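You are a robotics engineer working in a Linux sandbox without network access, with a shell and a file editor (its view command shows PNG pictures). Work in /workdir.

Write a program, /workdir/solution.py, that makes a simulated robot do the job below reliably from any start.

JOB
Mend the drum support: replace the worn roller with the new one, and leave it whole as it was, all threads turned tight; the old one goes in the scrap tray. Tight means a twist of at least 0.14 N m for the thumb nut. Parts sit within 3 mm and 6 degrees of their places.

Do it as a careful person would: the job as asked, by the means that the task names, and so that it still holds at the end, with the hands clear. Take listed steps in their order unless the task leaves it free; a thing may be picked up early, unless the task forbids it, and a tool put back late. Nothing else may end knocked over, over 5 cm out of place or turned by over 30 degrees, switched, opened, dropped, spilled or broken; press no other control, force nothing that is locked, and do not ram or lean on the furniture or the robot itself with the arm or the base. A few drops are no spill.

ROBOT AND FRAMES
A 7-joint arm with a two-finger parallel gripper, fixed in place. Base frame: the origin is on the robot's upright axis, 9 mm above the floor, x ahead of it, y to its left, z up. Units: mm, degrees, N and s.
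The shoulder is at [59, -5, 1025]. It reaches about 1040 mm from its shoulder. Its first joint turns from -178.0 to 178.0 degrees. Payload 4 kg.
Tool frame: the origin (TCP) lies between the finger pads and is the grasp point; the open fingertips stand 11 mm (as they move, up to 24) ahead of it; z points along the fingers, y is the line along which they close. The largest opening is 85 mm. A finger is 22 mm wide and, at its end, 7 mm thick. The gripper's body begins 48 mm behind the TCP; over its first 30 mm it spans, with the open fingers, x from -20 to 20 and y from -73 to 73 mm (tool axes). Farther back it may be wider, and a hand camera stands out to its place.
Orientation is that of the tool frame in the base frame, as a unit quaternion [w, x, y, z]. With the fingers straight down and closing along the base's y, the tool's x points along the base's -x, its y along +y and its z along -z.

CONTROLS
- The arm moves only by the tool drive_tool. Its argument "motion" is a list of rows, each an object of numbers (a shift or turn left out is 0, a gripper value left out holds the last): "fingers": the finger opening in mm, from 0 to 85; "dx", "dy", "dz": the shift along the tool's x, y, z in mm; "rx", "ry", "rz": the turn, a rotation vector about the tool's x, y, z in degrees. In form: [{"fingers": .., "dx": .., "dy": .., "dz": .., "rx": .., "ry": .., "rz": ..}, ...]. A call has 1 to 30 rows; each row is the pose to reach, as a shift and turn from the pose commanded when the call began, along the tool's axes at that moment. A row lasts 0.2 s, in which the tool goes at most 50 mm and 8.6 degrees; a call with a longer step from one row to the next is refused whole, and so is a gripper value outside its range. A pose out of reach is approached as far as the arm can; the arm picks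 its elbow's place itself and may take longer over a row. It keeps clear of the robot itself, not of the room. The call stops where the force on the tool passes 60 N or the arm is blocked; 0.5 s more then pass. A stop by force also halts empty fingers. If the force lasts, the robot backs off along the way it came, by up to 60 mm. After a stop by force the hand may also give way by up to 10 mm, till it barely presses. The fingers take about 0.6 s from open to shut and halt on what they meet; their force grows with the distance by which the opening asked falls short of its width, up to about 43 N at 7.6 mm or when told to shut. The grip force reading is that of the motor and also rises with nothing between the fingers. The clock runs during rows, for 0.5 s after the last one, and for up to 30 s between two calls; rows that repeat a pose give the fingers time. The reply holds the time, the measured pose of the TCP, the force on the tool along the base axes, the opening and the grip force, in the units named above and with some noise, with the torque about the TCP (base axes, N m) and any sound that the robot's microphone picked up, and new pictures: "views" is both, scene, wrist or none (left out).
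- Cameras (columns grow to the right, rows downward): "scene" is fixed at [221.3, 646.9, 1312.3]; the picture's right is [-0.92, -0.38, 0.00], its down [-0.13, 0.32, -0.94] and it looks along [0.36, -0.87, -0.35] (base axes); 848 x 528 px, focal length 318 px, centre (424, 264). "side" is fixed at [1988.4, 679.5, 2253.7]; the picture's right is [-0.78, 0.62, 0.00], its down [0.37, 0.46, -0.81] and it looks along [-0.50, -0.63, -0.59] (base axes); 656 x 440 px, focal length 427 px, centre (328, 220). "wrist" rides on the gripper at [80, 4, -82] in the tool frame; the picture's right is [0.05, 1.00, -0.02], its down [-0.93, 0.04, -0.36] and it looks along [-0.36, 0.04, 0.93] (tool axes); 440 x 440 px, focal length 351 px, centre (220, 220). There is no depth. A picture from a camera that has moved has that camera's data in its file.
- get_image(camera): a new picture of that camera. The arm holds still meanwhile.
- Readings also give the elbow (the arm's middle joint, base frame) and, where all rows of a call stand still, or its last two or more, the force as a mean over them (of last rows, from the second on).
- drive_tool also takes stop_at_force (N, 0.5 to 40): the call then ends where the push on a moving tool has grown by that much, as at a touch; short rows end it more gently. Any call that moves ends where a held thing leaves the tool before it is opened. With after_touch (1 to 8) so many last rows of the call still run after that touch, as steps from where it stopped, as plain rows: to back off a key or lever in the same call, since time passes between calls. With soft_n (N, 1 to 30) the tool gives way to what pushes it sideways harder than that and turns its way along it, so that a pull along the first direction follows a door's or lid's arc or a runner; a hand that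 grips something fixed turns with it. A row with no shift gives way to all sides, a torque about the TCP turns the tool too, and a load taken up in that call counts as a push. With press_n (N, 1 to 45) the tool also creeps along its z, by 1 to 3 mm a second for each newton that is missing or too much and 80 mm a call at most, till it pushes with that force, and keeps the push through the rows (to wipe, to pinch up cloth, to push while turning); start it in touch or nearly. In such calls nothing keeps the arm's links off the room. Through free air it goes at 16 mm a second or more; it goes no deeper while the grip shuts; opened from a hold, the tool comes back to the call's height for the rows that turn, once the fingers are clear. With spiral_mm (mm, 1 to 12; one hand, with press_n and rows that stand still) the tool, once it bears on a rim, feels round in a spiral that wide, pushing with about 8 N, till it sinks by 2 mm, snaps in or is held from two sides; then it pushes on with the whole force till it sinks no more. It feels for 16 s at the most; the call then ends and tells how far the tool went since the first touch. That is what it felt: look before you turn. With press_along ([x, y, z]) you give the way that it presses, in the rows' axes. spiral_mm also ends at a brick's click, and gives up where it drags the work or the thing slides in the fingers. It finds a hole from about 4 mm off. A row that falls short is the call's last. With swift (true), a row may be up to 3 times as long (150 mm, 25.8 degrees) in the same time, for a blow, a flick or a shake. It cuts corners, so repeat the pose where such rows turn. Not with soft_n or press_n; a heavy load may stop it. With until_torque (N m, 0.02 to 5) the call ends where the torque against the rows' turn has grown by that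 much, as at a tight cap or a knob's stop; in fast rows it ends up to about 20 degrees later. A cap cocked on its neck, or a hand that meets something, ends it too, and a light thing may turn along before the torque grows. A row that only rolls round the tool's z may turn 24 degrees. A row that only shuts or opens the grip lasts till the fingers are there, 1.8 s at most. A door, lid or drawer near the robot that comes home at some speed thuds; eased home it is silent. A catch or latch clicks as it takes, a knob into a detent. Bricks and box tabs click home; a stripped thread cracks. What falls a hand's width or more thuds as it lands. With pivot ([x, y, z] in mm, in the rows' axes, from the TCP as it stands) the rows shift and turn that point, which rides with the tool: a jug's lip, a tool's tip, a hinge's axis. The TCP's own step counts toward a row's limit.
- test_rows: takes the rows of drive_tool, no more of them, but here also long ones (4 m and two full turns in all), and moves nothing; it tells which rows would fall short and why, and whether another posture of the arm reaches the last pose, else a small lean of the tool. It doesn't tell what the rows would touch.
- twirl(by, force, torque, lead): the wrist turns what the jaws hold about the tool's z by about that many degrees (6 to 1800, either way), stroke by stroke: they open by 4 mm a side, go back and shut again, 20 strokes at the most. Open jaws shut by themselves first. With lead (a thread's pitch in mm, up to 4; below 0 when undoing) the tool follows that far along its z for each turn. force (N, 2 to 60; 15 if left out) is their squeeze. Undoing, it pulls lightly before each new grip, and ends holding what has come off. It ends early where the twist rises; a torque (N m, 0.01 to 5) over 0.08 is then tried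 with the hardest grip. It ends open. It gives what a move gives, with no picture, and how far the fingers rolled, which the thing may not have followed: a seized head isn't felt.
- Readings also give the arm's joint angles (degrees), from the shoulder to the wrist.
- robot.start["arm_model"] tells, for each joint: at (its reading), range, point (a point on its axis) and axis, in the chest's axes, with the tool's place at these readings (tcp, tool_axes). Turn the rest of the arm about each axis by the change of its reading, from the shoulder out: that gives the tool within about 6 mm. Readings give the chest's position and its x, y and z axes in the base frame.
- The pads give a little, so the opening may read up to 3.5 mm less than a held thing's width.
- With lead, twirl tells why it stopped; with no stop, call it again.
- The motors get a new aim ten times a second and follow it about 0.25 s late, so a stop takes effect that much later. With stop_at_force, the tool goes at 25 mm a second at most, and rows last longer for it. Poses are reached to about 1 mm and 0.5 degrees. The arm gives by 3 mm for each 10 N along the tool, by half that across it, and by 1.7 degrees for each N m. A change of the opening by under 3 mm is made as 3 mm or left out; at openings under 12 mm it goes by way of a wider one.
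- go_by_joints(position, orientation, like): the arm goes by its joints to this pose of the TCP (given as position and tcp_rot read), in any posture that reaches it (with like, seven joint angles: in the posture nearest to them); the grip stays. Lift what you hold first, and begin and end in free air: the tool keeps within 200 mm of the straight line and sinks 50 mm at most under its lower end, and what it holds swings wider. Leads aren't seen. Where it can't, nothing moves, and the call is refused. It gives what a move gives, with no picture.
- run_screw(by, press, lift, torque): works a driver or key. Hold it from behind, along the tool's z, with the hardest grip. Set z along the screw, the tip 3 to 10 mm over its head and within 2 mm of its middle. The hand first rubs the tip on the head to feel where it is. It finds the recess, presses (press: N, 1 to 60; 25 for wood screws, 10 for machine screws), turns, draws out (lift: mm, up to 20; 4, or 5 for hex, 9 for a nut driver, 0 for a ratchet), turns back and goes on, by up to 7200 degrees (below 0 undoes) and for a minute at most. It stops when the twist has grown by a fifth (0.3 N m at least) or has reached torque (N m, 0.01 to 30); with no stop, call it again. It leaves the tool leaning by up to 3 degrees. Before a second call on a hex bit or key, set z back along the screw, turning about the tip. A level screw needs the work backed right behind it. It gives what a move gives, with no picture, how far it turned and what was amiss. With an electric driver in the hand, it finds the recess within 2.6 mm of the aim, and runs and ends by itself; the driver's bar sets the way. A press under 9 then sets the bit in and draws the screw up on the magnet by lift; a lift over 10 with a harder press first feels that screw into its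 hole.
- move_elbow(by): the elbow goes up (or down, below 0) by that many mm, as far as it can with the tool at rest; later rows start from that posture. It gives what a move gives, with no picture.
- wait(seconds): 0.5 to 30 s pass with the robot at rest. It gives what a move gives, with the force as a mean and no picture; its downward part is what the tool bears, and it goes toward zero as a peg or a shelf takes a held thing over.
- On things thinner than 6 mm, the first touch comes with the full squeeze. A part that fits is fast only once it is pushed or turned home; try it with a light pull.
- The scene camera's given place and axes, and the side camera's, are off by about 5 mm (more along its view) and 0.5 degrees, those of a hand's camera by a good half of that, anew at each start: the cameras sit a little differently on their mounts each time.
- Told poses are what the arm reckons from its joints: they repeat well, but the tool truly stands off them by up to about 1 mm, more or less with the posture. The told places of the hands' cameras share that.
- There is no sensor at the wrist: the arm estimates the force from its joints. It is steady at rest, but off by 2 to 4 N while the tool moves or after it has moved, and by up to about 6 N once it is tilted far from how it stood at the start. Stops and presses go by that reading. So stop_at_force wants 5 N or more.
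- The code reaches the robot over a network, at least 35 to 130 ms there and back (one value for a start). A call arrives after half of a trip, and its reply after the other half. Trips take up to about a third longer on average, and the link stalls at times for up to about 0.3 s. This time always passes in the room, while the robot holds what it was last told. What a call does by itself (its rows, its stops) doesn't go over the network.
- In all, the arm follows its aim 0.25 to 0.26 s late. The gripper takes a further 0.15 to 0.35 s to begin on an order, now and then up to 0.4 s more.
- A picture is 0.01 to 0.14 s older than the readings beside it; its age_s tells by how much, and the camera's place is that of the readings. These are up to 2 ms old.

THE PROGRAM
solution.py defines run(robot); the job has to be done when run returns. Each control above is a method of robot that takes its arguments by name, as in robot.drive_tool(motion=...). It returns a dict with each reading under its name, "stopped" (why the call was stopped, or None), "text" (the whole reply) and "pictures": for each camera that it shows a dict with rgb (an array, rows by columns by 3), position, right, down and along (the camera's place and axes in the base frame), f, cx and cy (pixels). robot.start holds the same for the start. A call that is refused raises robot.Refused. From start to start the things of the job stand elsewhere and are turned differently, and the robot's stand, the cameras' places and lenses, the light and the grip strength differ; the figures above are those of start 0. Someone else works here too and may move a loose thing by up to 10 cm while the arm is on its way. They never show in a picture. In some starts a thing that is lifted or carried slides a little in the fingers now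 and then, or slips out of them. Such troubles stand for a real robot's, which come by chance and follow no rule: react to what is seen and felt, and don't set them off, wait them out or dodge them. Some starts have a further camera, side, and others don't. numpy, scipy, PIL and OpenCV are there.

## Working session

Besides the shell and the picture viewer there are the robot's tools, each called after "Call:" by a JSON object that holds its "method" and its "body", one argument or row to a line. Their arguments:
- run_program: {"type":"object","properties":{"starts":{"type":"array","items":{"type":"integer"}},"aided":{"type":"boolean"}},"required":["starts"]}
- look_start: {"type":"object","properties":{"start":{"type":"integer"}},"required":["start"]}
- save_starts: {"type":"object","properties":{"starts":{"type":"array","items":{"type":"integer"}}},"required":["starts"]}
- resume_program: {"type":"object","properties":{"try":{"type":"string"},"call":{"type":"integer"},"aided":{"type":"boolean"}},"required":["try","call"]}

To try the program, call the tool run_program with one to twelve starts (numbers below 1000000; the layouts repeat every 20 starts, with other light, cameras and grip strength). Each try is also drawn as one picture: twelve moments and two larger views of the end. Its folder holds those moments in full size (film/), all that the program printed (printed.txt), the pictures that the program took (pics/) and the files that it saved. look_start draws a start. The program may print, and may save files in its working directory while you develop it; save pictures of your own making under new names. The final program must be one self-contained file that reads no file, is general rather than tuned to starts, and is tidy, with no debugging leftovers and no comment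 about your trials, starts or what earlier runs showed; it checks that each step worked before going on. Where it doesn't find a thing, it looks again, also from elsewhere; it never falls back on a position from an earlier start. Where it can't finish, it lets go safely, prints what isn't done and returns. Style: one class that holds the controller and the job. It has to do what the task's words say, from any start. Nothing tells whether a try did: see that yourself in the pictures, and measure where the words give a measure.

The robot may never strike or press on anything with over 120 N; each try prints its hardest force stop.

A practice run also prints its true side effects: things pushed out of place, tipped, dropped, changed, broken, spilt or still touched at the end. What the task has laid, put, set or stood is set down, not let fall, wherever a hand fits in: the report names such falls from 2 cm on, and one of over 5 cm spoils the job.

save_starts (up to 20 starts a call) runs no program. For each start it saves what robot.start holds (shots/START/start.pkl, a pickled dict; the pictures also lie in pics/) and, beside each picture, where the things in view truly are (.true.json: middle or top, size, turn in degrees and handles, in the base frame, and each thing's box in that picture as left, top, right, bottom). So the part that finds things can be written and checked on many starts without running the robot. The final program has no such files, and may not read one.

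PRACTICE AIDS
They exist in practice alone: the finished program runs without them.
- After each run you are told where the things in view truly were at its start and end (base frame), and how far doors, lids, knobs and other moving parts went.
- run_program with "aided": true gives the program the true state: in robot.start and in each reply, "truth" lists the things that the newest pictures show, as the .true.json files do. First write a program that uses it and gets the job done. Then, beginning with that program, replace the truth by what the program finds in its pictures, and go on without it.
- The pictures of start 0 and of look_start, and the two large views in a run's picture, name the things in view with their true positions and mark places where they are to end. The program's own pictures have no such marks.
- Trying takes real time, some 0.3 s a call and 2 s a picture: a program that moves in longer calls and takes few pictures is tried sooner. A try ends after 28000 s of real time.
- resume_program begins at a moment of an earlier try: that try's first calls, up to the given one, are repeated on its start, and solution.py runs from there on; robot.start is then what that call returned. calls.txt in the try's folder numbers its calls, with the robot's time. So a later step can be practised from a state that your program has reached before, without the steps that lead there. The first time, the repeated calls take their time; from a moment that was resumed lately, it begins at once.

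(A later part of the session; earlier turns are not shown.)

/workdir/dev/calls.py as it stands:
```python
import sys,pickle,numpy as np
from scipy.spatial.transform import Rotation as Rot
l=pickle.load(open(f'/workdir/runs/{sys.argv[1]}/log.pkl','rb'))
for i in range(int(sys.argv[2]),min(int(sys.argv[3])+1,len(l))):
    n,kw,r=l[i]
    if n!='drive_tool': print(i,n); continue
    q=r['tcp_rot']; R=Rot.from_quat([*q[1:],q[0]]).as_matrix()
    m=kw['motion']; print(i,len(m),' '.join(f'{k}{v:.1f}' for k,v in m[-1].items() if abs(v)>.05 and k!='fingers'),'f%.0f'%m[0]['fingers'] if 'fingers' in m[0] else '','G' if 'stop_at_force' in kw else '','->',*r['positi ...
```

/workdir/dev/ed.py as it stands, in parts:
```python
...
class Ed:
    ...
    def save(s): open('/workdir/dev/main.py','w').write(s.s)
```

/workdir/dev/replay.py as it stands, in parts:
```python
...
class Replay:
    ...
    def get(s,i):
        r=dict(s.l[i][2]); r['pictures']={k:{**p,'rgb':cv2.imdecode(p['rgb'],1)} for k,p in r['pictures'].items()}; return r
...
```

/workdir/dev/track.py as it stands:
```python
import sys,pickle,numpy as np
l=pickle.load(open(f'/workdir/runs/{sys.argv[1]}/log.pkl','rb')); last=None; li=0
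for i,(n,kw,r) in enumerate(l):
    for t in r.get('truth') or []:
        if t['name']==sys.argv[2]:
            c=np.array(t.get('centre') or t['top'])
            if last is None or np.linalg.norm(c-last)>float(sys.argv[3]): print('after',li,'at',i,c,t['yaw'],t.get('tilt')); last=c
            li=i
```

```bash
cd /workdir && sed -n 940,1404p dev/main.py
```

```text
        place = middle - self.attitude(np.r_[middle[:2], level], self.heading)[:, 2] * (height - waist)
        self.move(np.r_[place[:2], self.place[2]], None if yaw is None else self.nearest(yaw, self.heading, 180))
        if self.blocked_before(level, step=5) and self.place[2] > level + 2:
            self.log(' blocked', self.place[2] - level)  #DBG
            return False
        self.centre_on(place, yaw)
        self.set_fingers(0)
        self.log(' grasp', part, self.reply['gripper_width'] - self.width(kind), offset)  #DBG
        if not self.grips(kind):
            self.set_fingers(self.open_width(kind))
            return False
        self.note_held(part, thing)
        return True

    def examine(self, views, thing):
        """Settles a loose part's face and pose from a far and a near view; returns it with its support."""
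        faces, board = [thing], self.bracket.place[2]
        if thing.kind == 'nut' and thing.tilt != 90:
            faces.append(self.moved(self.thing('nut', thing.place, tilt=180 - thing.tilt), thing.place, 0, thing.lean))
        # A nut that lies hub up also shows most edges of an upright one, so it gets the benefit of the doubt.
        thing, support = max((self.refine_loose(views, face, (8, 6, 4, 2.5, 1.5, 1.5)) for face in faces),
                             key=lambda fit: fit[1] + 0.12 * (fit[0].tilt == 180) - 0.1 * any(fit[0].lean))
        if abs(thing.place[2] - board) < 2.7 and not any(thing.lean):
            thing = self.refine(views, self.moved(thing, np.r_[thing.place[:2], board]))[0]
        return thing, support

    def close_in(self, part, failed):
        """Finds a loose part and brings the open fingers just over it; returns it as seen twice, and the grip."""
        kind, board = part[0], self.bracket.place[2]
        sightings, others = self.search(part), self.known_things(but=part)
        for attempt in range(20):
            last = self.loose[part]
            heading = self.roomiest_grip(last, others, failed).heading
            above = self.look_at(last.place, self.TRAVEL + (40 if kind == 'bar' else 0), heading, 40)
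            thing = self.spot_part(above, part, np.r_[last.place[:2], board], 60)
            self.loose[part] = thing or next(sightings)
            if not thing or np.linalg.norm((thing.place - last.place)[:2]) > 15:
                continue
            grip = self.roomiest_grip(thing, others, failed)
            self.travel(thing.place, grip.heading, fingers=self.open_width(kind))
            by_stud = self.gap(thing.place, others, board + 30) < self.open_width(kind) / 2 + 30
            level = max(board + (108 if by_stud else 68), self.edges_of([thing])[:, 2].max() + 38)
            self.move(np.r_[thing.place[:2], level])
            thing, support = self.examine([above, self.look()], thing)
            self.log(' pick', part, thing.tilt, thing.place, thing.place[2] - board, thing.yaw, thing.lean, support)  #DBG
            if support > max(0.75 - 0.025 * attempt, 0.6):
                self.loose[part] = thing
                return thing, grip
            self.loose[part] = next(sightings)
        raise RuntimeError(f'the {kind} was not found')

    def reach_slanted(self, thing, tilt, slant):
        """Lowers the slanted fingers to the waist of a part that lies on the board at a tilt."""
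        self.slant = slant
        along = self.attitude(thing.place, self.heading)[:, 2]
        finger_corner = 3 * -along[2] + 11 * np.hypot(*along[:2])
        waist = np.r_[thing.place[:2], self.bracket.place[2] + max(self.waist(thing.kind, tilt), finger_corner + 1.5)]
        place = waist - (self.fingertips(self.width(thing.kind)) - 3) * along
        self.move(place + 45 * self.UP)
        self.blocked_before(place[2], step=3)
        self.log(' tip', self.slant, self.place[2] - place[2], self.reply['gripper_width'], self.reply['wrist_force'])  #DBG

    def tip_up(self, thing):
        """Tips a part that lies on the board a quarter turn toward upright, by swinging the hand over it."""
        backward = thing.tilt == 90 and abs(self.nearest(thing.yaw - self.heading, 0)) > 90
        first, second = (55, -25) if backward else (-25, 55)
        self.reach_slanted(thing, thing.tilt, first)
        self.set_fingers(0)
        if self.grips(thing.kind):
            self.move(self.place + 45 * self.UP)
            self.reach_slanted(thing, thing.tilt - 90, second)
        self.set_fingers(self.open_width(thing.kind))
        self.move(self.place + 45 * self.UP)
        self.slant = 0
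        self.rise()

    def set_right(self, thing):
        """Parks a part that was found leaning, on its side or upside down, and so brings it nearer to upright."""
        part = self.held.part
        self.slant = np.clip(-self.axes[:2, 1] @ thing.lean, -25, 25) if part[0] == 'nut' else 0
        parked = self.park()
        self.slant = 0
        if parked and thing.tilt:
            self.tip_up(self.loose[part])

    def pick_up(self, part):
        """Finds a loose part, stands it up if it has fallen over, grips it and sees how it sits in the fingers."""
        failed = []
        for _ in range(12):
            thing, grip = self.close_in(part, failed)
            if self.grasp(part, thing, grip.offset):
                self.note_held(part, self.see_in_hand(self.look(), thing)[0])
                self.log('  in hand', self.held.place, self.bearing(self.held.axes[:, 0]))  #DBG
                del self.loose[part]
                failed.clear()
                self.rise()
                if self.still_held() and (thing.tilt or any(thing.lean)):
                    self.set_right(thing)
            else:
                failed.append(self.heading)
                if np.linalg.norm((thing.place - self.seated(part).place)[:2]) < 15 and self.is_on_stud(part):
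                    self.take_off(part)
            if self.still_held():
                return
        raise RuntimeError(f'the {part[0]} could not be picked up')

    def set_down(self, place, heading):
        """Lowers the held part at a place till it bears, and lets go; not so if it bears too high."""
        self.travel(place, heading)
        if not self.still_held():
            return False
        part = self.held.part
        self.centre_on(place, tolerance=2)
        lowest = min(self.carried().place[2], *self.edges_of([self.carried()])[:, 2])
        level = self.place[2] + place[2] - lowest
        self.move(np.r_[self.place[:2], level + 40])
        if not self.blocked_before(level + 8, step=5):
            self.blocked_before(level - 14, step=1.2, force=5)
        self.log(' set down', part, self.place[2] - level, self.reply['wrist_force'])  #DBG
        if not self.still_held() or self.place[2] > level + 14:
            return False
        self.loose[part] = self.let_go()
        self.rise()
        return True

    def park(self):
        """Sets the held part down on a free spot of the board; tells whether it stayed in the fingers till then."""
        for _ in range(4):
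            place, heading = self.free_spot(self.held.part, slanted=self.held.thing.tilt or self.slant)
            if self.held.part[0] == 'bar':
                heading += self.heading - self.carried().yaw
            if self.set_down(place, heading):
                return True
            if not self.held:
                return False
            self.board.room[np.linalg.norm(self.board.points - place, axis=2) < 60] = 0
        raise RuntimeError(f'the {self.held.part[0]} could not be set down')

    def clear_level(self, kind):
        """Level of the TCP at which a gripped part is just clear of the studs."""
        return self.bracket.place[2] + self.STUD_TOP * self.scale + self.grip_height(kind) + 8

    def height_on_stud(self, view, part):
        """How far over its seat the picture shows a part on its stud; infinite if it is not there."""
        seat = self.seated(part)
        others = [self.seated(other, rise) for other, rise in self.mounted.items() if other != part]
        rises = np.arange(0, self.STUD_TOP - self.PARTS[part[0]].seat, 2)
        fits = [self.refine([view], self.seated(part, rise), shift=0.8, lift=1.2, turn=0.5,
                            covers=[self.bracket, *others], reaches=(3, 2, 1.5, 1.5)) for rise in rises]
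        thing, support = fits[np.argmax([fit[1] for fit in fits] + 0.1 * (rises == 0))]
        self.log('  on stud', part, thing.place - seat.place, support)  #DBG
        return thing.place[2] - seat.place[2] if support > 0.65 and self.has_its_colour(view, thing) else np.inf

    def along_bracket(self):
        return self.nearest(self.bracket.yaw, self.bearing(self.bracket.place))

    def is_on_stud(self, part):
        """Looks whether a part that is not in the fingers rests on its stud, and notes where it is."""
        view = self.stand_over(part, self.along_bracket(), self.clear_level(part[0]), 85)
        rise = self.height_on_stud(view, part)
        if rise < np.inf:
            self.loose.pop(part, None)
            self.mounted[part] = rise if part[0] == 'nut' or rise > 2.5 else 0
        else:
            self.mounted.pop(part, None)
            self.loose.setdefault(part, self.seated(part))
        return part in self.mounted

    def draw_off(self, part):
        """Lifts the gripped part off its stud; tells whether it is off."""
        start, level = self.place[2], self.clear_level(part[0])
        if self.blocked_before(level, step=4, force=7) and self.grips(part[0]):
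            self.log(' binds', part, self.place[2] - start, self.reply['wrist_force'])  #DBG
            self.feel_to(start)
            self.let_go()
            return False
        del self.mounted[part]
        self.rise()
        return self.still_held() or not self.is_on_stud(part)

    def take_off(self, part):
        """Takes the bar, the spacer or the roller off the bracket."""
        kind = part[0]
        for _ in range(5):
            self.stand_over(part, self.along_bracket(), self.clear_level(kind), self.open_width(kind))
            if self.grasp(part, self.seated(part, self.mounted[part])) and self.draw_off(part):
                return
        raise RuntimeError(f'the {kind} could not be taken off')

    def sits_as_gripped(self, view):
        thing = self.carried()
        fitted, support = self.see_in_hand(view, thing)
        self.log('  in hand now', (fitted.place - thing.place) @ self.axes, fitted.yaw - thing.yaw, support)  #DBG
        return support > 0.55 and np.linalg.norm(fitted.place - thing.place) < 0.7

    def lower_onto_stud(self, part):
        """Lowers the held part till it rests on its seat or thread, feeling round where it is stopped early."""
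        seat, rest = self.seated(part), self.thread.get(part, 0)
        offsets = [np.zeros(3)] * 2 + [*self.ring(0.9, 0, 6)[:, :3], *self.ring(1.8, 0, 8)[:, :3]]
        for attempt, offset in enumerate(offsets):
            self.centre_on(seat.place + offset, seat.yaw if part[0] == 'bar' else None)
            level = self.place[2] + seat.place[2] + rest - self.carried().place[2]
            if self.place[2] < level + 22 or not self.feel_to(level + 4, step=2.5):
                self.feel_to(level - 6, step=1.2)
            rise = self.carried().place[2] - seat.place[2]
            self.log(' lower', part, offset[:2], 'rise', rise, rest, (self.carried().place - seat.place)[:2], self.reply['wrist_force'])  #DBG
            if not self.grips(part[0]):
                return False
            if rise > rest + 2 and attempt % 3 == 0 and not self.sits_as_gripped(view := self.look()):
                rise = self.height_on_stud(view, part)
                if rise > rest + 2:
                    return False
            if rise < rest + (10 if attempt and part[0] != 'nut' else 2):
                self.mounted[part] = rise if part[0] == 'nut' else 0
                return True
            self.move(self.place + 3 * self.UP)
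        return False

    def bring_to_stud(self, part):
        """Fetches a loose part and slides it on to its stud; one that shifts in the fingers is gripped anew."""
        kind = part[0]
        for _ in range(8):
            self.pick_up(part)
            heading = self.bearing(self.seated(part).place) + self.SWING if kind == 'nut' else self.along_bracket()
            if kind == 'bar':
                heading += self.heading - self.carried().yaw
            view = self.stand_over(part, heading, self.clear_level(kind))
            if self.grips(kind) and self.sits_as_gripped(view) and self.lower_onto_stud(part):
                return
            self.rise()
            if self.still_held():
                self.park()
            elif self.is_on_stud(part):
                return
        raise RuntimeError(f'the {kind} could not be put on')

    def put_on(self, part):
        """Mounts the roller, the spacer or the bar, and looks whether it lies on its seat."""
        for _ in range(3):
            self.bring_to_stud(part)
            if self.held:
                self.let_go()
            if self.is_on_stud(part):
                if not self.mounted[part]:
                    return
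                self.remove(part)
        raise RuntimeError(f'the {part[0]} does not sit in its place')

    # ------------------------------------------------------------------ thumb nuts

    def straddle_nut(self, nut, winding):
        """Puts the open fingers round a nut on its stud, and measures how high it stands."""
        heading = self.bearing(self.seated(nut).place) + winding
        for _ in range(4):
            place = self.seated(nut, self.mounted[nut]).place + self.grip_height('nut') * self.UP
            near = np.linalg.norm(self.place - place) < 6
            self.stand_over(nut, heading, place[2] if near else self.clear_level('nut'), self.open_width('nut'))
            place = self.seated(nut, self.mounted[nut]).place + self.grip_height('nut') * self.UP
            self.centre_on(place, tolerance=0.55)
            if self.place[2] < place[2] + 3:
                return
            self.feel_to(place[2], step=5)
        raise RuntimeError('the fingers could not get round a thumb nut')

    def turn_nut(self, nut, angle, firm=False, **options):
        """Turns a nut (clockwise above zero) along its thread, with a light or a firm grip."""
        if not self.held:
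            self.set_fingers(0 if firm else self.width('nut') - 5)
            if not self.grips('nut'):
                raise RuntimeError('a thumb nut was not felt where it was seen')
            self.note_held(nut, self.seated(nut, self.mounted[nut]))
        start, per_degree = self.heading, self.PITCH * self.scale / 360
        rise = max(self.mounted[nut], 0)
        arrived = self.roll(angle, advance=min(angle * per_degree, rise), **options)
        self.log(' turned', nut, start - self.heading, 'from rise', self.mounted[nut], self.reply['wrist_force'], self.reply['wrist_torque'][2], self.reply['grasp_force'])  #DBG
        self.mounted[nut] = max(rise - (start - self.heading) * per_degree, 0)
        return arrived

    def wrench(self, nut, angle):
        """A short, firm turn that bears down to hold the bracket; returns the twist that opening takes away."""
        level = self.place[2]
        self.turn_nut(nut, angle, firm=True, press=2.2)
        self.drive([np.array([0, 0, self.place[2] - level, 0, 0, 0])])
        self.drive([np.zeros(6)])
        torque = self.reply['wrist_torque'][2]
        self.let_go()
        self.log(' twist', torque - self.reply['wrist_torque'][2])  #DBG
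        return torque - self.reply['wrist_torque'][2]

    def comes_free(self, idle_force):
        """Tries the gripped nut with a light pull."""
        start = self.place
        for lift in (3, 6):
            self.move(start + lift * self.UP)
            self.log(' pull', self.reply['wrist_force'][2] - idle_force)  #DBG
            if self.reply['wrist_force'][2] < idle_force - 3.2:
                self.move(start - self.UP)
                return False
        return True

    def unscrew(self, nut):
        """Undoes a nut stroke by stroke and lifts it off."""
        before, idle_forces = np.inf, []
        for _ in range(22):
            self.straddle_nut(nut, -self.SWING)
            angle, rise = 2 * self.SWING, self.mounted[nut]
            if rise < min(before + 0.4, 2):
                self.wrench(nut, -30)
                angle -= 30
            near_the_end = rise > 3.5 and bool(idle_forces)
            self.turn_nut(nut, -angle, press=-1 if near_the_end else 0, until_torque=0.38)
            self.thread[nut], before = self.mounted[nut], rise
            if near_the_end and self.comes_free(np.median(idle_forces)) and self.draw_off(nut):
                return
            if self.held:
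                self.let_go()
                idle_forces.append(self.reply['wrist_force'][2])
        raise RuntimeError('a thumb nut could not be undone')

    def bears_twist(self, nut):
        """Tells whether the nut twice bears more than the twist asked for; gives up where it turns freely."""
        twists = []
        while len(twists) < 2 or (len(twists) < 9 and max(twists[-2:]) > 0.06):
            twists.append(self.wrench(nut, 11))
            if sum(twist > 1.2 * self.TIGHT for twist in twists) == 2:
                return True
        return False

    def straighten_bracket(self, home):
        """Slides the bracket back by the bar's rib if it has turned along with a nut."""
        bar = ('bar', 0)
        for _ in range(3):
            self.track_bracket()
            if abs(self.bracket.yaw - home.yaw) < 8:
                return
            self.log(' straighten', self.bracket.yaw - home.yaw)  #DBG
            self.stand_over(bar, self.along_bracket(), self.clear_level('bar'), self.open_width('bar'))
            if self.grasp(bar, self.seated(bar)):
                shift, turn = home.place - self.bracket.place, home.yaw - self.bracket.yaw
                self.glide(self.place + shift * [1, 1, 0], self.heading + turn, 2, stop_at_force=15)
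                self.let_go()

    def screw_on(self, nut):
        """Starts a nut on its stud, runs it down and checks that it is both home and tight.

        The bracket is loose, so the strokes near the seat are slow and end as soon as the twist grows.
        """
        self.bring_to_stud(nut)
        if self.held and np.hypot(*self.held.place[:2]) > 2:
            self.let_go()
        home, may_be_home = self.bracket, False
        for _ in range(30):
            if not self.held:
                self.straddle_nut(nut, self.SWING)
            rise = self.mounted[nut]
            if rise > 2.2:
                self.turn_nut(nut, 2 * self.SWING, press=0.8, until_torque=0.38)
                self.let_go()
            elif not may_be_home:
                may_be_home = not self.turn_nut(nut, 180, press=0.8, step=12, until_torque=0.22) or rise < 1.1
                self.let_go()
            else:
                tight, may_be_home = self.bears_twist(nut), False
                self.straighten_bracket(home)
                if tight:
                    self.rise()
                    return
        raise RuntimeError('a thumb nut could not be tightened')

    # ------------------------------------------------------------------ the job

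    def remove(self, part):
        """Takes a part off the bracket and parks it on the board."""
        if part[0] == 'nut':
            self.unscrew(part)
        else:
            self.take_off(part)
        for _ in range(4):
            if not self.still_held():
                self.pick_up(part)
            if self.park():
                return
        raise RuntimeError(f'the {part[0]} keeps slipping out of the fingers')

    def offset_in_tray(self, part):
        """How far a part is seen to lie from the tray's middle, along both its sides."""
        thing = self.spot_part(self.find_tray(), part, self.tray.place + 4 * self.UP, 60)
        if not thing:
            return np.full(2, np.inf)
        self.loose[part] = thing
        return np.abs((thing.place - self.tray.place) @ self.tray.axes)[:2]

    def heading_into_tray(self):
        others = [thing for thing in self.known_things() if thing is not self.tray]
        return self.roomiest_grip(self.moved(self.held.thing, self.tray.place, self.tray.yaw), others, step=90).heading

    def put_in_tray(self, part):
        """Sets a part down in the tray; one that fell in is set down anew if the fingers fit round it."""
        for _ in range(5):
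            if not self.still_held():
                self.pick_up(part)
            tray, whole = self.spot_tray(self.look_at(self.tray.place, self.TRAVEL + 25, self.heading_into_tray(), 48))
            if not whole or np.linalg.norm(tray.place - self.tray.place) > 5:
                self.find_tray()
            gently = self.still_held() and self.set_down(self.tray.place + 4 * self.UP, self.heading_into_tray())
            if not self.still_held():
                offset = self.offset_in_tray(part)
                if offset.max() < self.IN_TRAY and (gently or offset.min() > 8):
                    return
        raise RuntimeError(f'the {part[0]} could not be set down in the tray')

    def scrap(self, part):
        self.take_off(part)
        self.put_in_tray(part)

    def check_scrap(self, part):
        if self.offset_in_tray(part).max() > self.IN_TRAY:
            self.put_in_tray(part)

    def prepare(self):
        views = self.find_bracket()
        self.touch_bracket()
        self.survey(views)

    def withdraw(self):
        """Sets down whatever is still held and takes the hand clear of the work."""
        try:
            if self.held and self.held.part in self.mounted:
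                self.let_go()
            if self.still_held():
                self.park()
            if self.bracket:
                self.rise(self.TRAVEL + 80)
        except (RuntimeError, self.robot.Refused) as trouble:
            print(f'The hand could not be taken clear: {trouble}.')

    def run(self):
        steps = [
            ('find the work', self.prepare),
            ('undo the first nut', self.remove, ('nut', -1)),
            ('undo the second nut', self.remove, ('nut', 1)),
            ('take off the bar', self.remove, ('bar', 0)),
            ('take off the spacer', self.remove, ('spacer', 1)),
            ('scrap the worn roller', self.scrap, ('worn roller', 1)),
            ('fit the new roller', self.put_on, ('new roller', 1)),
            ('refit the spacer', self.put_on, ('spacer', 1)),
            ('refit the bar', self.put_on, ('bar', 0)),
            ('tighten the first nut', self.screw_on, ('nut', 1)),
            ('tighten the second nut', self.screw_on, ('nut', -1)),
            ('see that the worn roller is still in the tray', self.check_scrap, ('worn roller', 1)),
        ]
        try:
            while steps:
                _, action, *arguments = steps[0]
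                self.log('STEP', steps[0][0])  #DBG
                action(*arguments)
                steps.pop(0)
            print('The roller is replaced, both nuts are tight and the worn roller is in the tray.')
        except (RuntimeError, self.robot.Refused) as trouble:
            print(f"Stopped: {trouble}. Not done: {', '.join(step[0] for step in steps)}.")
        self.withdraw()


def run(robot):
    DrumSupportRepair(robot).run()
```

```bash
cd /workdir && python dev/drops.py 019 7 2>&1 | head -120; cat dev/stress.py
```

```text
== 019_start10 The roller is replaced, both nuts are tight and th
   232 !! stopped in row 4: the held thing left the -> 247:pick 0 s0.97 true t0 z5 (-4,-10)
   256 DROP ('worn roller', 1) row 0 3 [0, 0, -106] -> 263:pick 0 s0.94 true t0 z5 (-2,-12)
   294 DROP ('new roller', 1) row 2 3 [0, 0, -111] -> 301:pick 0 s1.00 true t0 z0 (-198,94)
   307 DROP ('new roller', 1) row 1 3 [0, 0, -111] -> 314:pick 0 s1.00 true t0 z0 (-199,93); 320 !! None ['heard: thud']
   321 DROP ('new roller', 1) row 2 5 [143, -79, 0] -> 329:on  s0.35 true t19 z-4 (-133,44); 339:pick 0 s0.99 true t19 z-4 (-133,44)
   348 DROP ('new roller', 1) row 2 3 [0, 0, -103] -> 359:pick 0 s1.00 true t20 z-3 (-129,22); 381:pick 0 s1.00 true t0 z0 (-303,88); 400:on  s1.00 true t0 z17 (-67,-5)
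   415 DROP ('spacer', 1) row 1 3 [0, 0, -108] [-5.6, -> 424:pick 0 s0.98 true t0 z0 (-261,46); 430 !! stopped in row 1: the held thing left the tool; the c; 437:on  s0.46 true t0 z38 (64,-3); 446:pick 90 s1.00 true t90 z-4 (-286,53); tip -25 0.00 34.30; tip 55 0.00 20.90; 474:pick 0 s0.97 true t0 z0 (-263,76)
   430 !! stopped in row 1: the held thing left the -> 437:on  s0.46 true t0 z38 (64,-3); 446:pick 90 s1.00 true t90 z-4 (-286,53); tip -25 0.00 34.30; tip 55 0.00 20.90; 474:pick 0 s0.97 true t0 z0 (-263,76); 492:on  s1.00 true t0 z38 (-68,-5)
== 019_start11 Stopped: the new roller was not found. Not done: f
   122 DROP ('nut', -1) row 2 3 [-20, -108, 0] [535.5, -> 134:pick 0 s0.73 true t180 z-9 (242,-139)
   226 DROP ('nut', 1) row 5 6 [144, 158, 0] [284.5, -> 233:pick 0 s0.98 true t0 z0 (-282,-76)
   281 DROP ('spacer', 1) row 1 2 [0, 0, 68] [431.4, -> 294:pick 0 s1.00 true t0 z0 (32,-83)
   343 DROP ('new roller', 1) row 1 4 [-119, 55, 0] -> 350:on  s0.31 true t9 z-2 (-127,-9); 361:pick 0 s1.00 true t9 z-2 (-127,-9); 381:pick 0 s0.91 true t0 z0 (170,73)
   391 DROP ('new roller', 1) row 1 7 [-206, 140, 0] -> 399:on  s0.32 true t0 z17 (69,1)
== 019_start12 The roller is replaced, both nuts are tight and th
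   208 DROP ('spacer', 1) row 0 2 [0, 0, 67] [376.0, -> 219:pick 0 s0.97 true t0 z0 (-241,-27); 227 !! None ['heard: thud']
   228 DROP ('spacer', 1) row 0 2 [0, 0, 68] [376.1, -> 239:pick 0 s0.95 true t0 z0 (-238,-23)
   265 DROP ('worn roller', 1) row 0 8 [-294, -80, -25] -> 280:pick 0 s1.00 true t8 z4 (-10,-14)
   289 DROP ('worn roller', 1) row 1 3 [0, 0, -99] -> 297:pick 0 s0.97 true t0 z4 (-1,-8)
   304 DROP ('worn roller', 1) row 0 5 [86, 156, -25] -> 319:pick 0 s0.87 true t0 z4 (18,-7)
   325 DROP ('worn roller', 1) row 1 3 [0, 0, -107] -> 332:pick 0 s0.94 true t0 z4 (15,-11)
== 019_start13 The roller is replaced, both nuts are tight and th
   177 DROP ('nut', 1) row 2 6 [185, 149, 0] [414.3, -> 187:pick 0 s0.97 true t0 z0 (-195,-1)
   234 DROP ('spacer', 1) row 1 2 [0, 0, 69] [582.8, -> 245:pick 0 s1.00 true t0 z0 (114,-89); 250 !! None ['heard: thud']
   251 DROP ('spacer', 1) row 2 3 [0, 0, -108] [581.6, -> 258:pick 0 s1.00 true t0 z0 (115,-87)
   285 DROP ('worn roller', 1) row 8 9 [-319, -44, -25] -> 299:pick 0 s0.85 true t180 z0 (301,-78)
   308 DROP ('worn roller', 1) row 1 3 [0, 0, -110] -> 315:pick 0 s0.83 true t180 z0 (299,-78)
   323 DROP ('worn roller', 1) row 2 3 [0, 0, -110] -> 330:pick 0 s0.92 true t180 z0 (299,-77)
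   392 !! stopped in row 6: the held thing left the -> 400:pick 0 s1.00 true t0 z0 (-164,82); 418:on  s0.92 true t0 z38 (-62,-3)
== 019_start14 The roller is replaced, both nuts are tight and th
   190 DROP ('nut', 1) row 2 3 [10, 120, 0] [362.0, -> 201:pick 180 s0.95 true t180 z0 (-259,96); tip -25 0.00 39.10; tip 55 0.00 25.20; 230:pick 0 s0.95 true t0 z0 (-41,98)
   293 DROP ('worn roller', 1) row 0 9 [-331, 63, -25] -> 306:pick 0 s0.86 true t0 z5 (7,6)
   315 DROP ('worn roller', 1) row 1 3 [0, 0, -101] -> 323:pick 0 s0.89 true t0 z5 (8,6); 331 !! None ['heard: thud']
   332 DROP ('worn roller', 1) row 2 3 [0, 0, -106] -> 339:pick 0 s0.91 true t0 z5 (8,7); 348 !! None ['heard: thud']
   349 DROP ('worn roller', 1) row 3 6 [-106, 189, -25] -> 365:pick 0 s0.92 true t171 z3 (125,-17); 385:pick 0 s0.83 true t180 z0 (-241,77)
   395 DROP ('worn roller', 1) row 9 13 [-224, -467, -25] -> 
== 019_start15 The roller is replaced, both nuts are tight and th
   116 DROP ('nut', -1) row 2 4 [-138, 40, 0] [673.3, -> 125:pick 0 s0.94 true t0 z0 (90,110)
   132 DROP ('nut', -1) row 0 3 [0, 0, -106] [643.7, -> 139:pick 0 s0.91 true t0 z0 (91,112)
   256 DROP ('spacer', 1) row 0 3 [76, -85, 0] [405.3, -> 267:pick 0 s0.98 true t180 z0 (-110,-82)
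   410 DROP ('nut', 1) row 1 4 [-91, -62, 0] [472.3, -> 419:on  s0.35 true t180 z0 (-139,26); 428:pick 180 s0.81 true t180 z0 (-139,26); tip -25 0.00 40.00; tip 55 0.00 25.60; 461:pick 0 s0.98 true t0 z0 (-178,61)
   471 DROP ('nut', 1) row 1 4 [-22, -126, 0] [480.5, -> 479:on  s0.38 true t180 z0 (-148,35); 489:pick 180 s0.86 true t180 z0 (-148,35); tip -25 0.00 40.00; tip 55 0.00 26.00; 520:pick 0 s0.94 true t0 z0 (-180,64)
   528 DROP ('nut', 1) row 0 3 [0, 0, -106] [490.9, -> 536:pick 0 s0.98 true t0 z0 (-181,66)
   632 !! stopped in row 3: the held thing left the -> 642:pick 180 s0.71 true t150 z-12 (99,191); 650:pick 180 s0.77 true t150 z-12 (99,191); tip -25 0.00 40.00; tip 55 0.00 25.60; 680:pick 0 s1.00 true t0 z0 (-181,-84)
== 019_start16 Stopped: the nut was not found. Not done: undo the
   103 DROP ('nut', -1) row 0 5 [-128, -131, 0] [552.0, -> 116:pick 180 s0.69 true t180 z0 (170,-23); 127:pick 180 s0.69 true t180 z0 (170,-23); 137:pick 180 s0.58 true t180 z0 (170,-23); 155:pick 180 s0.67 true t180 z0 (170,-23); tip -25 0.00 40.40; tip 55 0.00 26.40; 189:pick 0 s0.88 true t0 z0 (-91,96)
   199 DROP ('nut', -1) row 4 10 [360, 57, 0] [557.9, -> 223:pick 180 s0.71 true t90 z-4 (134,-8); blocked 20.52; 291:pick 90 s0.20 true t0 z61 (-65,0); 312:pick 90 s0.28 true t0 z61 (-65,0)
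== /019_start9 The roller is replaced, both nuts are tight and th
   102 DROP ('nut', -1) row 0 4 [-49, -133, 0] [622.0, -> 114:pick 0 s0.95 true t0 z0 (148,-44)
   284 DROP ('spacer', 1) row 0 3 [0, 0, -108] [351.0, -> 291:pick 0 s1.00 true t0 z0 (-255,-129); 307:on  s1.00 true t0 z38 (-64,-3)
   443 !! stopped in row 3: the held thing left the -> 453:pick 180 s0.79 true t180 z0 (235,-23); tip -25 0.00 39.20; tip 55 0.00 26.40; 482:pick 0 s0.95 true t0 z0 (-90,-99)
   491 DROP ('nut', -1) row 1 3 [0, 0, -106] [453.2, -> 498:pick 0 s0.91 true t0 z0 (-90,-100)
   507 DROP ('nut', -1) row 1 3 [0, 0, -106] [453.3, -> 514:pick 0 s0.94 true t0 z0 (-90,-100)
   523 DROP ('nut', -1) row 0 3 [0, 0, -106] [453.0, -> 530:pick 0 s0.92 true t0 z0 (-91,-100)
   538 DROP ('nut', -1) row 1 3 [0, 0, -106] [453.2, -> 545:pick 0 s0.94 true t0 z0 (-91,-101)

# ---- drop injection (development only)
import random
DROPS = int(os.environ.get('DROPS', NDROPS))
_call = Spy.__getattr__
def _get(s, name):
    call = _call(s, name)
    if name != 'drive_tool': return call
    def drive(**kw):
        j = s.__dict__.get('job')
        if 'rng' not in s.__dict__:
            s.rng = random.Random(str(s.start['position']) + 'SEED'); s.marks = sorted(s.rng.uniform(0, 3300) for _ in range(DROPS)); s.way = 0
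        m = kw['motion']; d = float(np.linalg.norm([m[-1][k] for k in ('dx', 'dy', 'dz')]))
        if j is not None and j.held and not j.held.fallen and not j.held.thing.tilt and j.held.part[0] != 'bar' and d > 15 and 'stop_at_force' not in kw:
            s.way += d
            if s.marks and s.way > s.marks[0]:
                s.marks.pop(0); k = s.rng.randrange(len(m))
                rows = [dict(r) for r in m[:k + 2]]; rows[k]['fingers'] = min(j.reply['gripper_width'] + 10, 85)
                call(motion=rows)
                r = dict(call(motion=[{'fingers': 0}], views='wrist')); r['stopped'] = 'the held thing left the tool'
                print(len(s.calls) - 1, 'DROP', j.held.part, 'row', k, len(m), [round(m[-1][k]) for k in ('dx', 'dy', 'dz')], r['position'], file=s.f)
                return r
        return call(**kw)
    return drive
Spy.__getattr__ = _get
_init = DrumSupportRepair.__init__
def _i(self, robot): _init(self, robot); robot.job = self
DrumSupportRepair.__init__ = _i
```

```bash
cd /workdir && ls runs/019_start11 runs/019_start11/pics | head -20; ls runs/019_start11/pics | tail -40 | tr '\n' ' '; grep -n -A60 '^391 DROP' runs/019_start11/log.txt | cut -c1-170 | head -120; cat dev/mont.py; cat dev/tlean.py | head -60
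```

```text
runs/019_start11:
calls.txt
dbg_board.png
film
film.png
log.pkl
log.txt
pics
printed.txt
solution.py

runs/019_start11/pics:
000_scene.json
000_scene.png
000_side.json
000_side.png
000_wrist.json
000_wrist.png
006_wrist.json
006_wrist.png
451_wrist.json 451_wrist.png 453_wrist.json 453_wrist.png 456_wrist.json 456_wrist.png 459_wrist.json 459_wrist.png 461_wrist.json 461_wrist.png 465_wrist.json 465_wrist.png 468_wrist.json 468_wrist.png 470_wrist.json 470_wrist.png 472_wrist.json 472_wrist.png 474_wrist.json 474_wrist.png 476_wrist.json 476_wrist.png 478_wrist.json 478_wrist.png 481_wrist.json 481_wrist.png 483_wrist.json 483_wrist.png 485_wrist.json 485_wrist.png 487_wrist.json 487_wrist.png 489_wrist.json 489_wrist.png 491_wrist.json 491_wrist.png 494_wrist.json 494_wrist.png 496_wrist.json 496_wrist.png 518:391 DROP ('new roller', 1) row 1 7 [-206, 140, 0] [559.5, 266.0, 868.4]
519-391 t614  LOST ('new roller', 1) 0.00
520-396 t621   bracket [-0.28 -0.1  -0.   -0.1 ] [] [0.87]
521-399 t624   bracket [0.07 0.06 0.   0.03] [] [0.92]
522-399 t624   on stud ('new roller', 1) [ 0.17  0.27 53.71] 0.32
523-403 t632    candidate new roller [519.9  251.6  733.57] 0.00 0.53
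524-403 t632    candidate new roller [579.9  263.6  733.57] 0.00 0.42
525-403 t632    candidate new roller [521.1  237.2  733.57] 0.00 0.30
526-403 t632    candidate new roller [533.1  245.6  733.57] 0.00 0.24
527-403 t632    candidate new roller [573.9  276.8  733.57] 0.00 0.21
528-403 t632    candidate new roller [507.9  243.2  733.57] 0.00 0.19
529-403 t632    candidate new roller [588.3  275.6  733.57] 0.00 0.16
530-403 t632    candidate new roller [507.9  305.6  733.57] 0.00 0.15
531-403 t632    tint new roller 0.01
532-403 t632   spot new roller 0 [572.87 260.64 746.07] 0.00 [-12.49  18.81] 0.47 1.00
533-403 t632    tint new roller 0.02
534-403 t632   spot new roller 0 [573.73 277.1  734.5 ] 0.00 [0. 0.] 0.28 1.00
535-403 t632    tint new roller 0.10
536-403 t632   spot new roller 0 [586.72 274.42 734.62] 0.00 [0. 0.] 0.29 1.00
537-403 t632    tint new roller -0.00
538-403 t632   spot new roller 0 [508.97 305.73 734.12] 0.00 [0. 0.] 0.11 1.00
539-403 t632    candidate new roller [577.5  264.8  733.57] 30.00 0.42
540-403 t632    candidate new roller [524.7  244.4  733.57] 225.00 0.28
541-403 t632    candidate new roller [517.5  279.2  733.57] 300.00 0.27
542-403 t632    candidate new roller [546.3  309.2  733.57] 210.00 0.26
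543-403 t632    candidate new roller [549.9  215.6  733.57] 315.00 0.21
544-403 t632    candidate new roller [537.9  251.6  733.57] 120.00 0.20
545-403 t632    candidate new roller [512.7  305.6  733.57] 30.00 0.19
546-403 t632    candidate new roller [499.5  284.   733.57] 210.00 0.19
547-403 t632   spot new roller 90 [577.33 263.68 734.89] 26.12 [0. 0.] 0.55 1.00
548-403 t632   spot new roller 90 [516.55 279.92 728.98] 302.92 [0. 0.] 0.55 1.00
549-403 t632   spot new roller 90 [546.   309.01 735.25] 211.74 [0. 0.] 0.31 1.00
550-403 t632   spot new roller 90 [549.77 215.28 733.49] 319.05 [0. 0.] 0.37 0.57
551-403 t632   spot new roller 90 [513.01 306.08 734.78] 32.88 [0. 0.] 0.22 1.00
552-403 t632   spot new roller 90 [498.81 284.28 733.29] 211.33 [0. 0.] 0.32 1.00
553-403 t632   spot new roller 90 [577.26 263.67 735.21] 206.14 [0. 0.] 0.54 1.00
554-403 t632   spot new roller 90 [516.54 279.92 729.01] 482.95 [0. 0.] 0.55 1.00
555-403 t632   spot new roller 90 [545.94 308.96 735.33] 391.72 [0. 0.] 0.32 1.00
556-403 t632   spot new roller 90 [549.8  215.26 733.31] 499.19 [0. 0.] 0.37 0.57
557-403 t632   spot new roller 90 [513.17 305.82 734.87] 212.10 [0. 0.] 0.24 1.00
558-403 t632   spot new roller 90 [498.88 284.23 733.58] 391.35 [0. 0.] 0.32 1.00
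559-405 t636    candidate new roller [524.7  245.6  733.57] 0.00 0.70
560-405 t636    candidate new roller [577.5  264.8  733.57] 0.00 0.51
561-405 t636    candidate new roller [708.3  368.   733.57] 0.00 0.29
562-405 t636    candidate new roller [763.5  305.6  733.57] 0.00 0.26
563-405 t636    candidate new roller [578.7  279.2  733.57] 0.00 0.24
564-405 t636    candidate new roller [515.1  234.8  733.57] 0.00 0.23
565-405 t636    candidate new roller [525.9  260.   733.57] 0.00 0.22
566-405 t636    candidate new roller [662.7  124.4  733.57] 0.00 0.21
567-405 t636    tint new roller 0.01
568-405 t636   spot new roller 0 [573.81 261.7  738.74] 0.00 [-13.01  16.37] 0.51 1.00
569-405 t636    tint new roller 0.06
570-405 t636   spot new roller 0 [578.14 277.69 731.95] 0.00 [0. 0.] 0.47 1.00
571-405 t636    tint new roller 0.28
572-405 t636   spot new roller 0 [662.42 124.72 732.65] 0.00 [0. 0.] 0.45 0.75
573-405 t636    candidate new roller [577.5  264.8  733.57] 210.00 0.40
574-405 t636    candidate new roller [690.3  382.4  733.57] 135.00 0.35
575-405 t636    candidate new roller [771.9  290.   733.57] 120.00 0.30
576-405 t636    candidate new roller [524.7  244.4  733.57] 225.00 0.29
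577-405 t636    candidate new roller [702.3  370.4  733.57] 225.00 0.27
578-405 t636    candidate new roller [672.3  116.   733.57] 30.00 0.26
import sys,glob
from PIL import Image, ImageDraw
out=sys.argv[1]; cols=int(sys.argv[2]); sc=float(sys.argv[3]); fs=sys.argv[4:]
ims=[Image.open(f).convert('RGB') for f in fs]
w=int(max(i.width for i in ims)*sc); h=int(max(i.height for i in ims)*sc)
W=Image.new('RGB',(w*cols,h*((len(ims)+cols-1)//cols)))
for i,(im,f) in enumerate(zip(ims,fs)):
    im=im.resize((int(im.width*sc),int(im.height*sc)),Image.LANCZOS)
    ImageDraw.Draw(im).text((3,3),'/'.join(f.split('/')[-3:]).replace('pics/',''),fill=(255,0,255))
    W.paste(im,((i%cols)*w,(i//cols)*h))
W.save(out)
import sys,time; sys.path.insert(0,'/workdir/dev')
from replay import *
np.set_printoptions(precision=1,suppress=True)
M=load('/workdir/dev/main.py').DrumSupportRepair; M.log=M.log_fit=M.log_image=lambda *a:None
def state(run,stop):
    j=replay(run,stop=stop); k=M.__new__(M); k.__dict__.update(j.__dict__); k.shapes=k.make_shapes(); k.held=None; return k
def view(k,i):
    k.drive=lambda *a,**kw: setattr(k,'reply',k.robot.get(i)); return k.look()
if __name__=='__main__':
  for run,part,name,after in (('016_start49',('new roller',1),'new roller',284),('016_start51',('worn roller',1),'worn roller',238)):
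    k=state(run,60); k.mounted.pop(('worn roller',1)); n=0
    for i in range(after+1,len(k.robot.l)):
        r=k.robot.l[i][2]
        ts=[t for t in r.get('truth') or [] if t['name']==name and t['tilt']]
        if not r['pictures'] or not ts: continue
        v=view(k,i); c=np.array(ts[0]['centre']); t0=time.time()
        th=k.spot_part(v,part,np.r_[c[:2]+10,k.bracket.place[2]],60 if v.eye[2]-c[2]<260 else 220)
        print(run,i,round(v.eye[2]-c[2]),None if not th else (th.tilt,th.place+th.axes[:,2]*10.5-c,np.hypot(*th.lean).round()),'vis',k.in_sight(v,c+k.ring(27,10,20)[:,:3]).mean(),'%.1fs'%(time.time()-t0))
```

```bash
cd /workdir && grep -v -e candidate -e ' spot ' -e tint runs/019_start16/log.txt | awk '$1>=195' | cut -c1-200 | head -50; python dev/track.py 019_start16 scrap 2
```

```text
195 t320  grasp ('nut', -1) -0.34 [0. 0. 0.]
196 t320   in hand [-0.55  0.24 28.15] -60.10
199 DROP ('nut', -1) row 4 10 [360, 57, 0] [557.9, 156.6, 879.9]
199 t326  LOST ('nut', -1) 0.00
223 t370  pick ('nut', -1) 180 [550.18 126.14 737.09] -7.96 0.00 [ 11.75 -24.49] 0.71
225 t375   stop at 21.02 [-1.5, -0.1, 3.2]
226 t376  blocked 20.52
291 t501  pick ('nut', -1) 90 [356.13 241.82 745.04] 0.00 224.17 [0. 0.] 0.20
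312 t548  pick ('nut', -1) 90 [437.08 226.25 745.04] 0.00 218.65 [0. 0.] 0.28
after 0 at 0 [637. 120. 749.] 161.0 None
after 101 at 102 [641. 119. 749.] 165.0 None
after 197 at 198 [648. 116. 749.] 164.0 None
```

```bash
cd /workdir && python dev/mont.py /tmp/m.png 3 1.2 runs/019_start11/pics/403_wrist.png runs/019_start11/pics/405_wrist.png runs/019_start16/pics/223_wrist.png $(ls runs/019_start16/pics/21[0-9]_wrist.png runs/019_start16/pics/220_wrist.png | tail -2) $(ls runs/019_start16/pics/10[0-9]_wrist.png | head -1); python dev/calls.py 019_start16 96 104; python dev/calls.py 019_start16 194 199; cat runs/019_start16/printed.txt | tail -20
```

```text
96 1  f22  -> 512.3 174.3 839.0 y-131.0 ln 0.2 0.2 F -2.0 0.1 1.7 T -0.06 w 26.4 
97 14 dz-2.0 rz-300.0   -> 512.1 174.5 841.6 y169.0 ln 0.0 0.2 F -0.7 1.7 -0.4 T -0.04 w 26.4 
98 1 dz-3.0   -> 512.0 174.5 844.4 y168.7 ln 0.0 0.2 F -0.7 1.8 -1.9 T -0.1 w 26.4 
99 1 dz-3.0   -> 512.1 174.6 847.4 y168.7 ln 0.0 0.2 F -0.1 1.4 -2.1 T -0.1 w 26.4 
100 2 dz-7.8  G -> 511.5 174.5 855.7 y168.7 ln 0.0 0.2 F -1.0 0.7 -0.2 T -0.15 w 26.4 
101 1 dz-24.4   -> 511.7 174.4 880.2 y168.7 ln 0.0 0.2 F -2.4 0.6 1.3 T -0.19 w 26.4 
102 2 dx-51.1 dy-52.5 rz15.4 f36  -> 552.0 113.3 879.4 y153.5 ln 0.1 0.1 F -1.4 2.3 1.0 T -0.07 w 36.8 
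103 1  f0  -> 552.0 113.3 879.5 y153.5 ln 0.1 0.1 F -1.4 2.3 1.0 T -0.08 w 0.0 
104 1  f40  -> 552.0 113.3 879.5 y153.5 ln 0.1 0.1 F -1.4 2.2 1.0 T -0.08 w 40.0 
194 1 dx0.1 dy-0.2   -> 481.1 361.0 773.2 y-60.1 ln 0.1 -0.3 F -2.9 0.4 1.7 T -0.12 w 40.8 
195 1  f0  -> 481.2 361.0 773.2 y-60.1 ln 0.1 -0.3 F -2.8 0.5 1.5 T -0.1 w 26.8 
196 1    -> 481.1 361.0 773.2 y-60.1 ln 0.1 -0.3 F -2.8 0.5 1.6 T -0.12 w 26.8 
197 3 dz-106.1   -> 480.0 360.5 879.7 y-60.1 ln 0.1 -0.3 F -1.3 0.9 1.4 T -0.08 w 26.8 
198 6 dx215.8 dy34.1 rz29.6   -> 558.0 156.6 879.9 y-89.5 ln 0.0 -0.2 F -3.7 2.4 1.6 T -0.06 w 36.8 
199 1  f0  -> 557.9 156.6 879.9 y-89.5 ln 0.0 -0.2 F -3.8 2.5 1.6 T -0.06 w 0.0 
Stopped: the nut was not found. Not done: undo the first nut, undo the second nut, take off the bar, take off the spacer, scrap the worn roller, fit the new roller, refit the spacer, refit the bar, tighten the first nut, tighten the second nut, see that the worn roller is still in the tray.ls: cannot access 'runs/019_start16/pics/220_wrist.png': No such file or directory
Traceback (most recent call last):
  File "/workdir/dev/mont.py", line 4, in <module>
    ims=[Image.open(f).convert('RGB') for f in fs]
         ~~~~~~~~~~^^^
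FileNotFoundError: [Errno 2] No such file or directory: 'runs/019_start11/pics/403_wrist.png'
```

View /tmp/m.png

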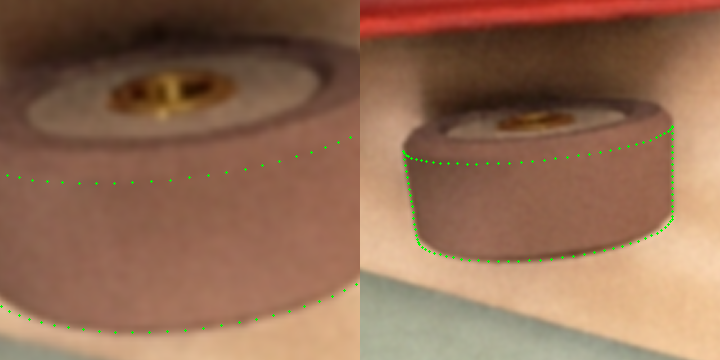

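```bash
cd /workdir && ls runs/019_start11/pics/40*.png runs/019_start16/pics/2[012]*.png runs/019_start16/pics/1[01]*.png | tr '\n' ' '; python dev/mont.py /tmp/m.png 3 1.2 runs/019_start11/pics/404_wrist.png runs/019_start11/pics/406_wrist.png runs/019_start16/pics/224_wrist.png $(ls runs/019_start16/pics/2[012]*.png | tail -4 | head -2) runs/019_start16/pics/117_wrist.png
```

```text
runs/019_start11/pics/402_wrist.png runs/019_start11/pics/407_wrist.png runs/019_start16/pics/107_wrist.png runs/019_start16/pics/118_wrist.png runs/019_start16/pics/216_wrist.png runs/019_start16/pics/219_wrist.png runs/019_start16/pics/224_wrist.png Traceback (most recent call last):
  File "/workdir/dev/mont.py", line 4, in <module>
    ims=[Image.open(f).convert('RGB') for f in fs]
         ~~~~~~~~~~^^^
    fp = builtins.open(filename, "rb")
FileNotFoundError: [Errno 2] No such file or directory: 'runs/019_start11/pics/404_wrist.png'
```

View /tmp/m.png

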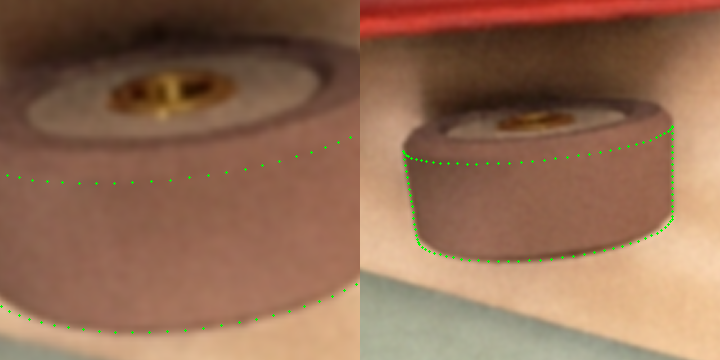

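```bash
cd /workdir && cat dev/replay.py | head -50; cat > dev/shots.py <<'E'
import sys,pickle
from PIL import Image, ImageDraw
import numpy as np
# shots.py out cols scale RUN:i,j,k ...
out,cols,sc=sys.argv[1],int(sys.argv[2]),float(sys.argv[3])
sys.path.insert(0,'/workdir/dev')
import replay as R
ims=[]
for a in sys.argv[4:]:
    run,idx=a.split(':')
    rb=[c for c in vars(R).values() if isinstance(c,type) and hasattr(c,'get')][0](run)
    for i in map(int,idx.split(',')):
        while not rb.l[i][2]['pictures']: i+=1
        im=Image.fromarray(np.asarray(rb.get(i)['pictures']['wrist']['rgb'],np.uint8)); im=im.resize((int(440*sc),)*2,Image.LANCZOS)
        ImageDraw.Draw(im).text((3,3),f'{run} {i}',fill=(255,0,255)); ims.append(im)
w=ims[0].width; W=Image.new('RGB',(w*cols,w*((len(ims)+cols-1)//cols)))
for i,im in enumerate(ims): W.paste(im,((i%cols)*w,(i//cols)*w))
W.save(out)
E
```

```text
import sys,os,pickle,importlib.util,numpy as np,cv2,copy
def load(path):
    spec=importlib.util.spec_from_file_location('m'+str(abs(hash(path))),path); m=importlib.util.module_from_spec(spec); spec.loader.exec_module(m); return m
class End(BaseException): pass
class Replay:
    class Refused(Exception): pass
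    def __init__(s,run,stop=None):
        s.l=pickle.load(open(f'/workdir/runs/{run}/log.pkl','rb')); s.i=0; s.start=s.get(0); s.stop=stop or len(s.l)
    def get(s,i):
        r=dict(s.l[i][2]); r['pictures']={k:{**p,'rgb':cv2.imdecode(p['rgb'],1)} for k,p in r['pictures'].items()}; return r
    def __getattr__(s,name):
        def call(**kw):
            s.i+=1
            if s.i>=s.stop or s.l[s.i][0]!=name: raise End()
            return s.get(s.i)
        return call
def replay(run,hook=None,stop=None):
    m=load(f'/workdir/runs/{run}/solution.py'); C=m.DrumSupportRepair
    C.log=C.log_image=C.log_fit=lambda *a: None
    if hook: hook(C)
    j=C(Replay(run,stop))
    try: j.run()
    except End: pass
    return j
def crop(j,v,things,size=70,out=420,dots=True):
    c=j.project(v,things[0].place[None]+[0,0,10])[0]; k=out/(2*size)
    im=cv2.warpAffine(v.rgb,np.array([[k,0,out/2-k*c[0]],[0,k,out/2-k*c[1]]]),(out,out),flags=cv2.INTER_CUBIC).clip(0,255).astype(np.uint8)[...,::-1].copy()
    if dots:
        E=j.edges_of(things); E=E[(((v.eye-E[:,:3])*E[:,6:9]).sum(1)>=0)&j.in_sight(v,E[:,:3],things)]
        for u in j.project(v,E[:,:3]): cv2.circle(im,tuple(np.round((u-c)*k+out/2).astype(int)),1,(0,255,0),-1)
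    return im
def grid(ims,n,path='/tmp/m.png'):
    ims=ims+[ims[0]*0]*(-len(ims)%n); cv2.imwrite(path,np.vstack([np.hstack(ims[i:i+n]) for i in range(0,len(ims),n)]))
```

```bash
cd /workdir && python dev/shots.py /tmp/n.png 3 1.1 019_start11:403,405 019_start16:116,203,220,223 && echo ok; python - <<'E'
import sys; sys.path.insert(0,'/workdir/dev')
from replay import *
for run,i,n in (('019_start11',403,'new roller'),('019_start16',223,'nut')):
    r=Replay(run).l[i][2]
    print([t for t in r['truth'] if n in t['name']])
E
```

```text
ok
[{'name': 'new roller', 'centre': [575.0, 262.0, 759.0], 'size': [54.0, 53.0, 21.0], 'yaw': 40.0, 'tilt': 44, 'foot_top_z': [730.0, 788.0]}, {'name': 'new roller', 'centre': [525.0, 244.0, 762.0], 'size': [54.0, 53.0, 21.0], 'yaw': -57.0, 'tilt': 0, 'foot_top_z': [751.0, 773.0]}]
[{'name': 'thumb nut', 'centre': [424.0, 278.0, 814.0], 'size': [27.0, 27.0, 16.0], 'yaw': -50.0, 'tilt': 0, 'foot_top_z': [806.0, 822.0]}, {'name': 'thumb nut', 'centre': [549.0, 122.0, 759.0], 'size': [27.0, 27.0, 16.0], 'yaw': -50.0, 'tilt': 90, 'foot_top_z': [741.0, 777.0]}]
```

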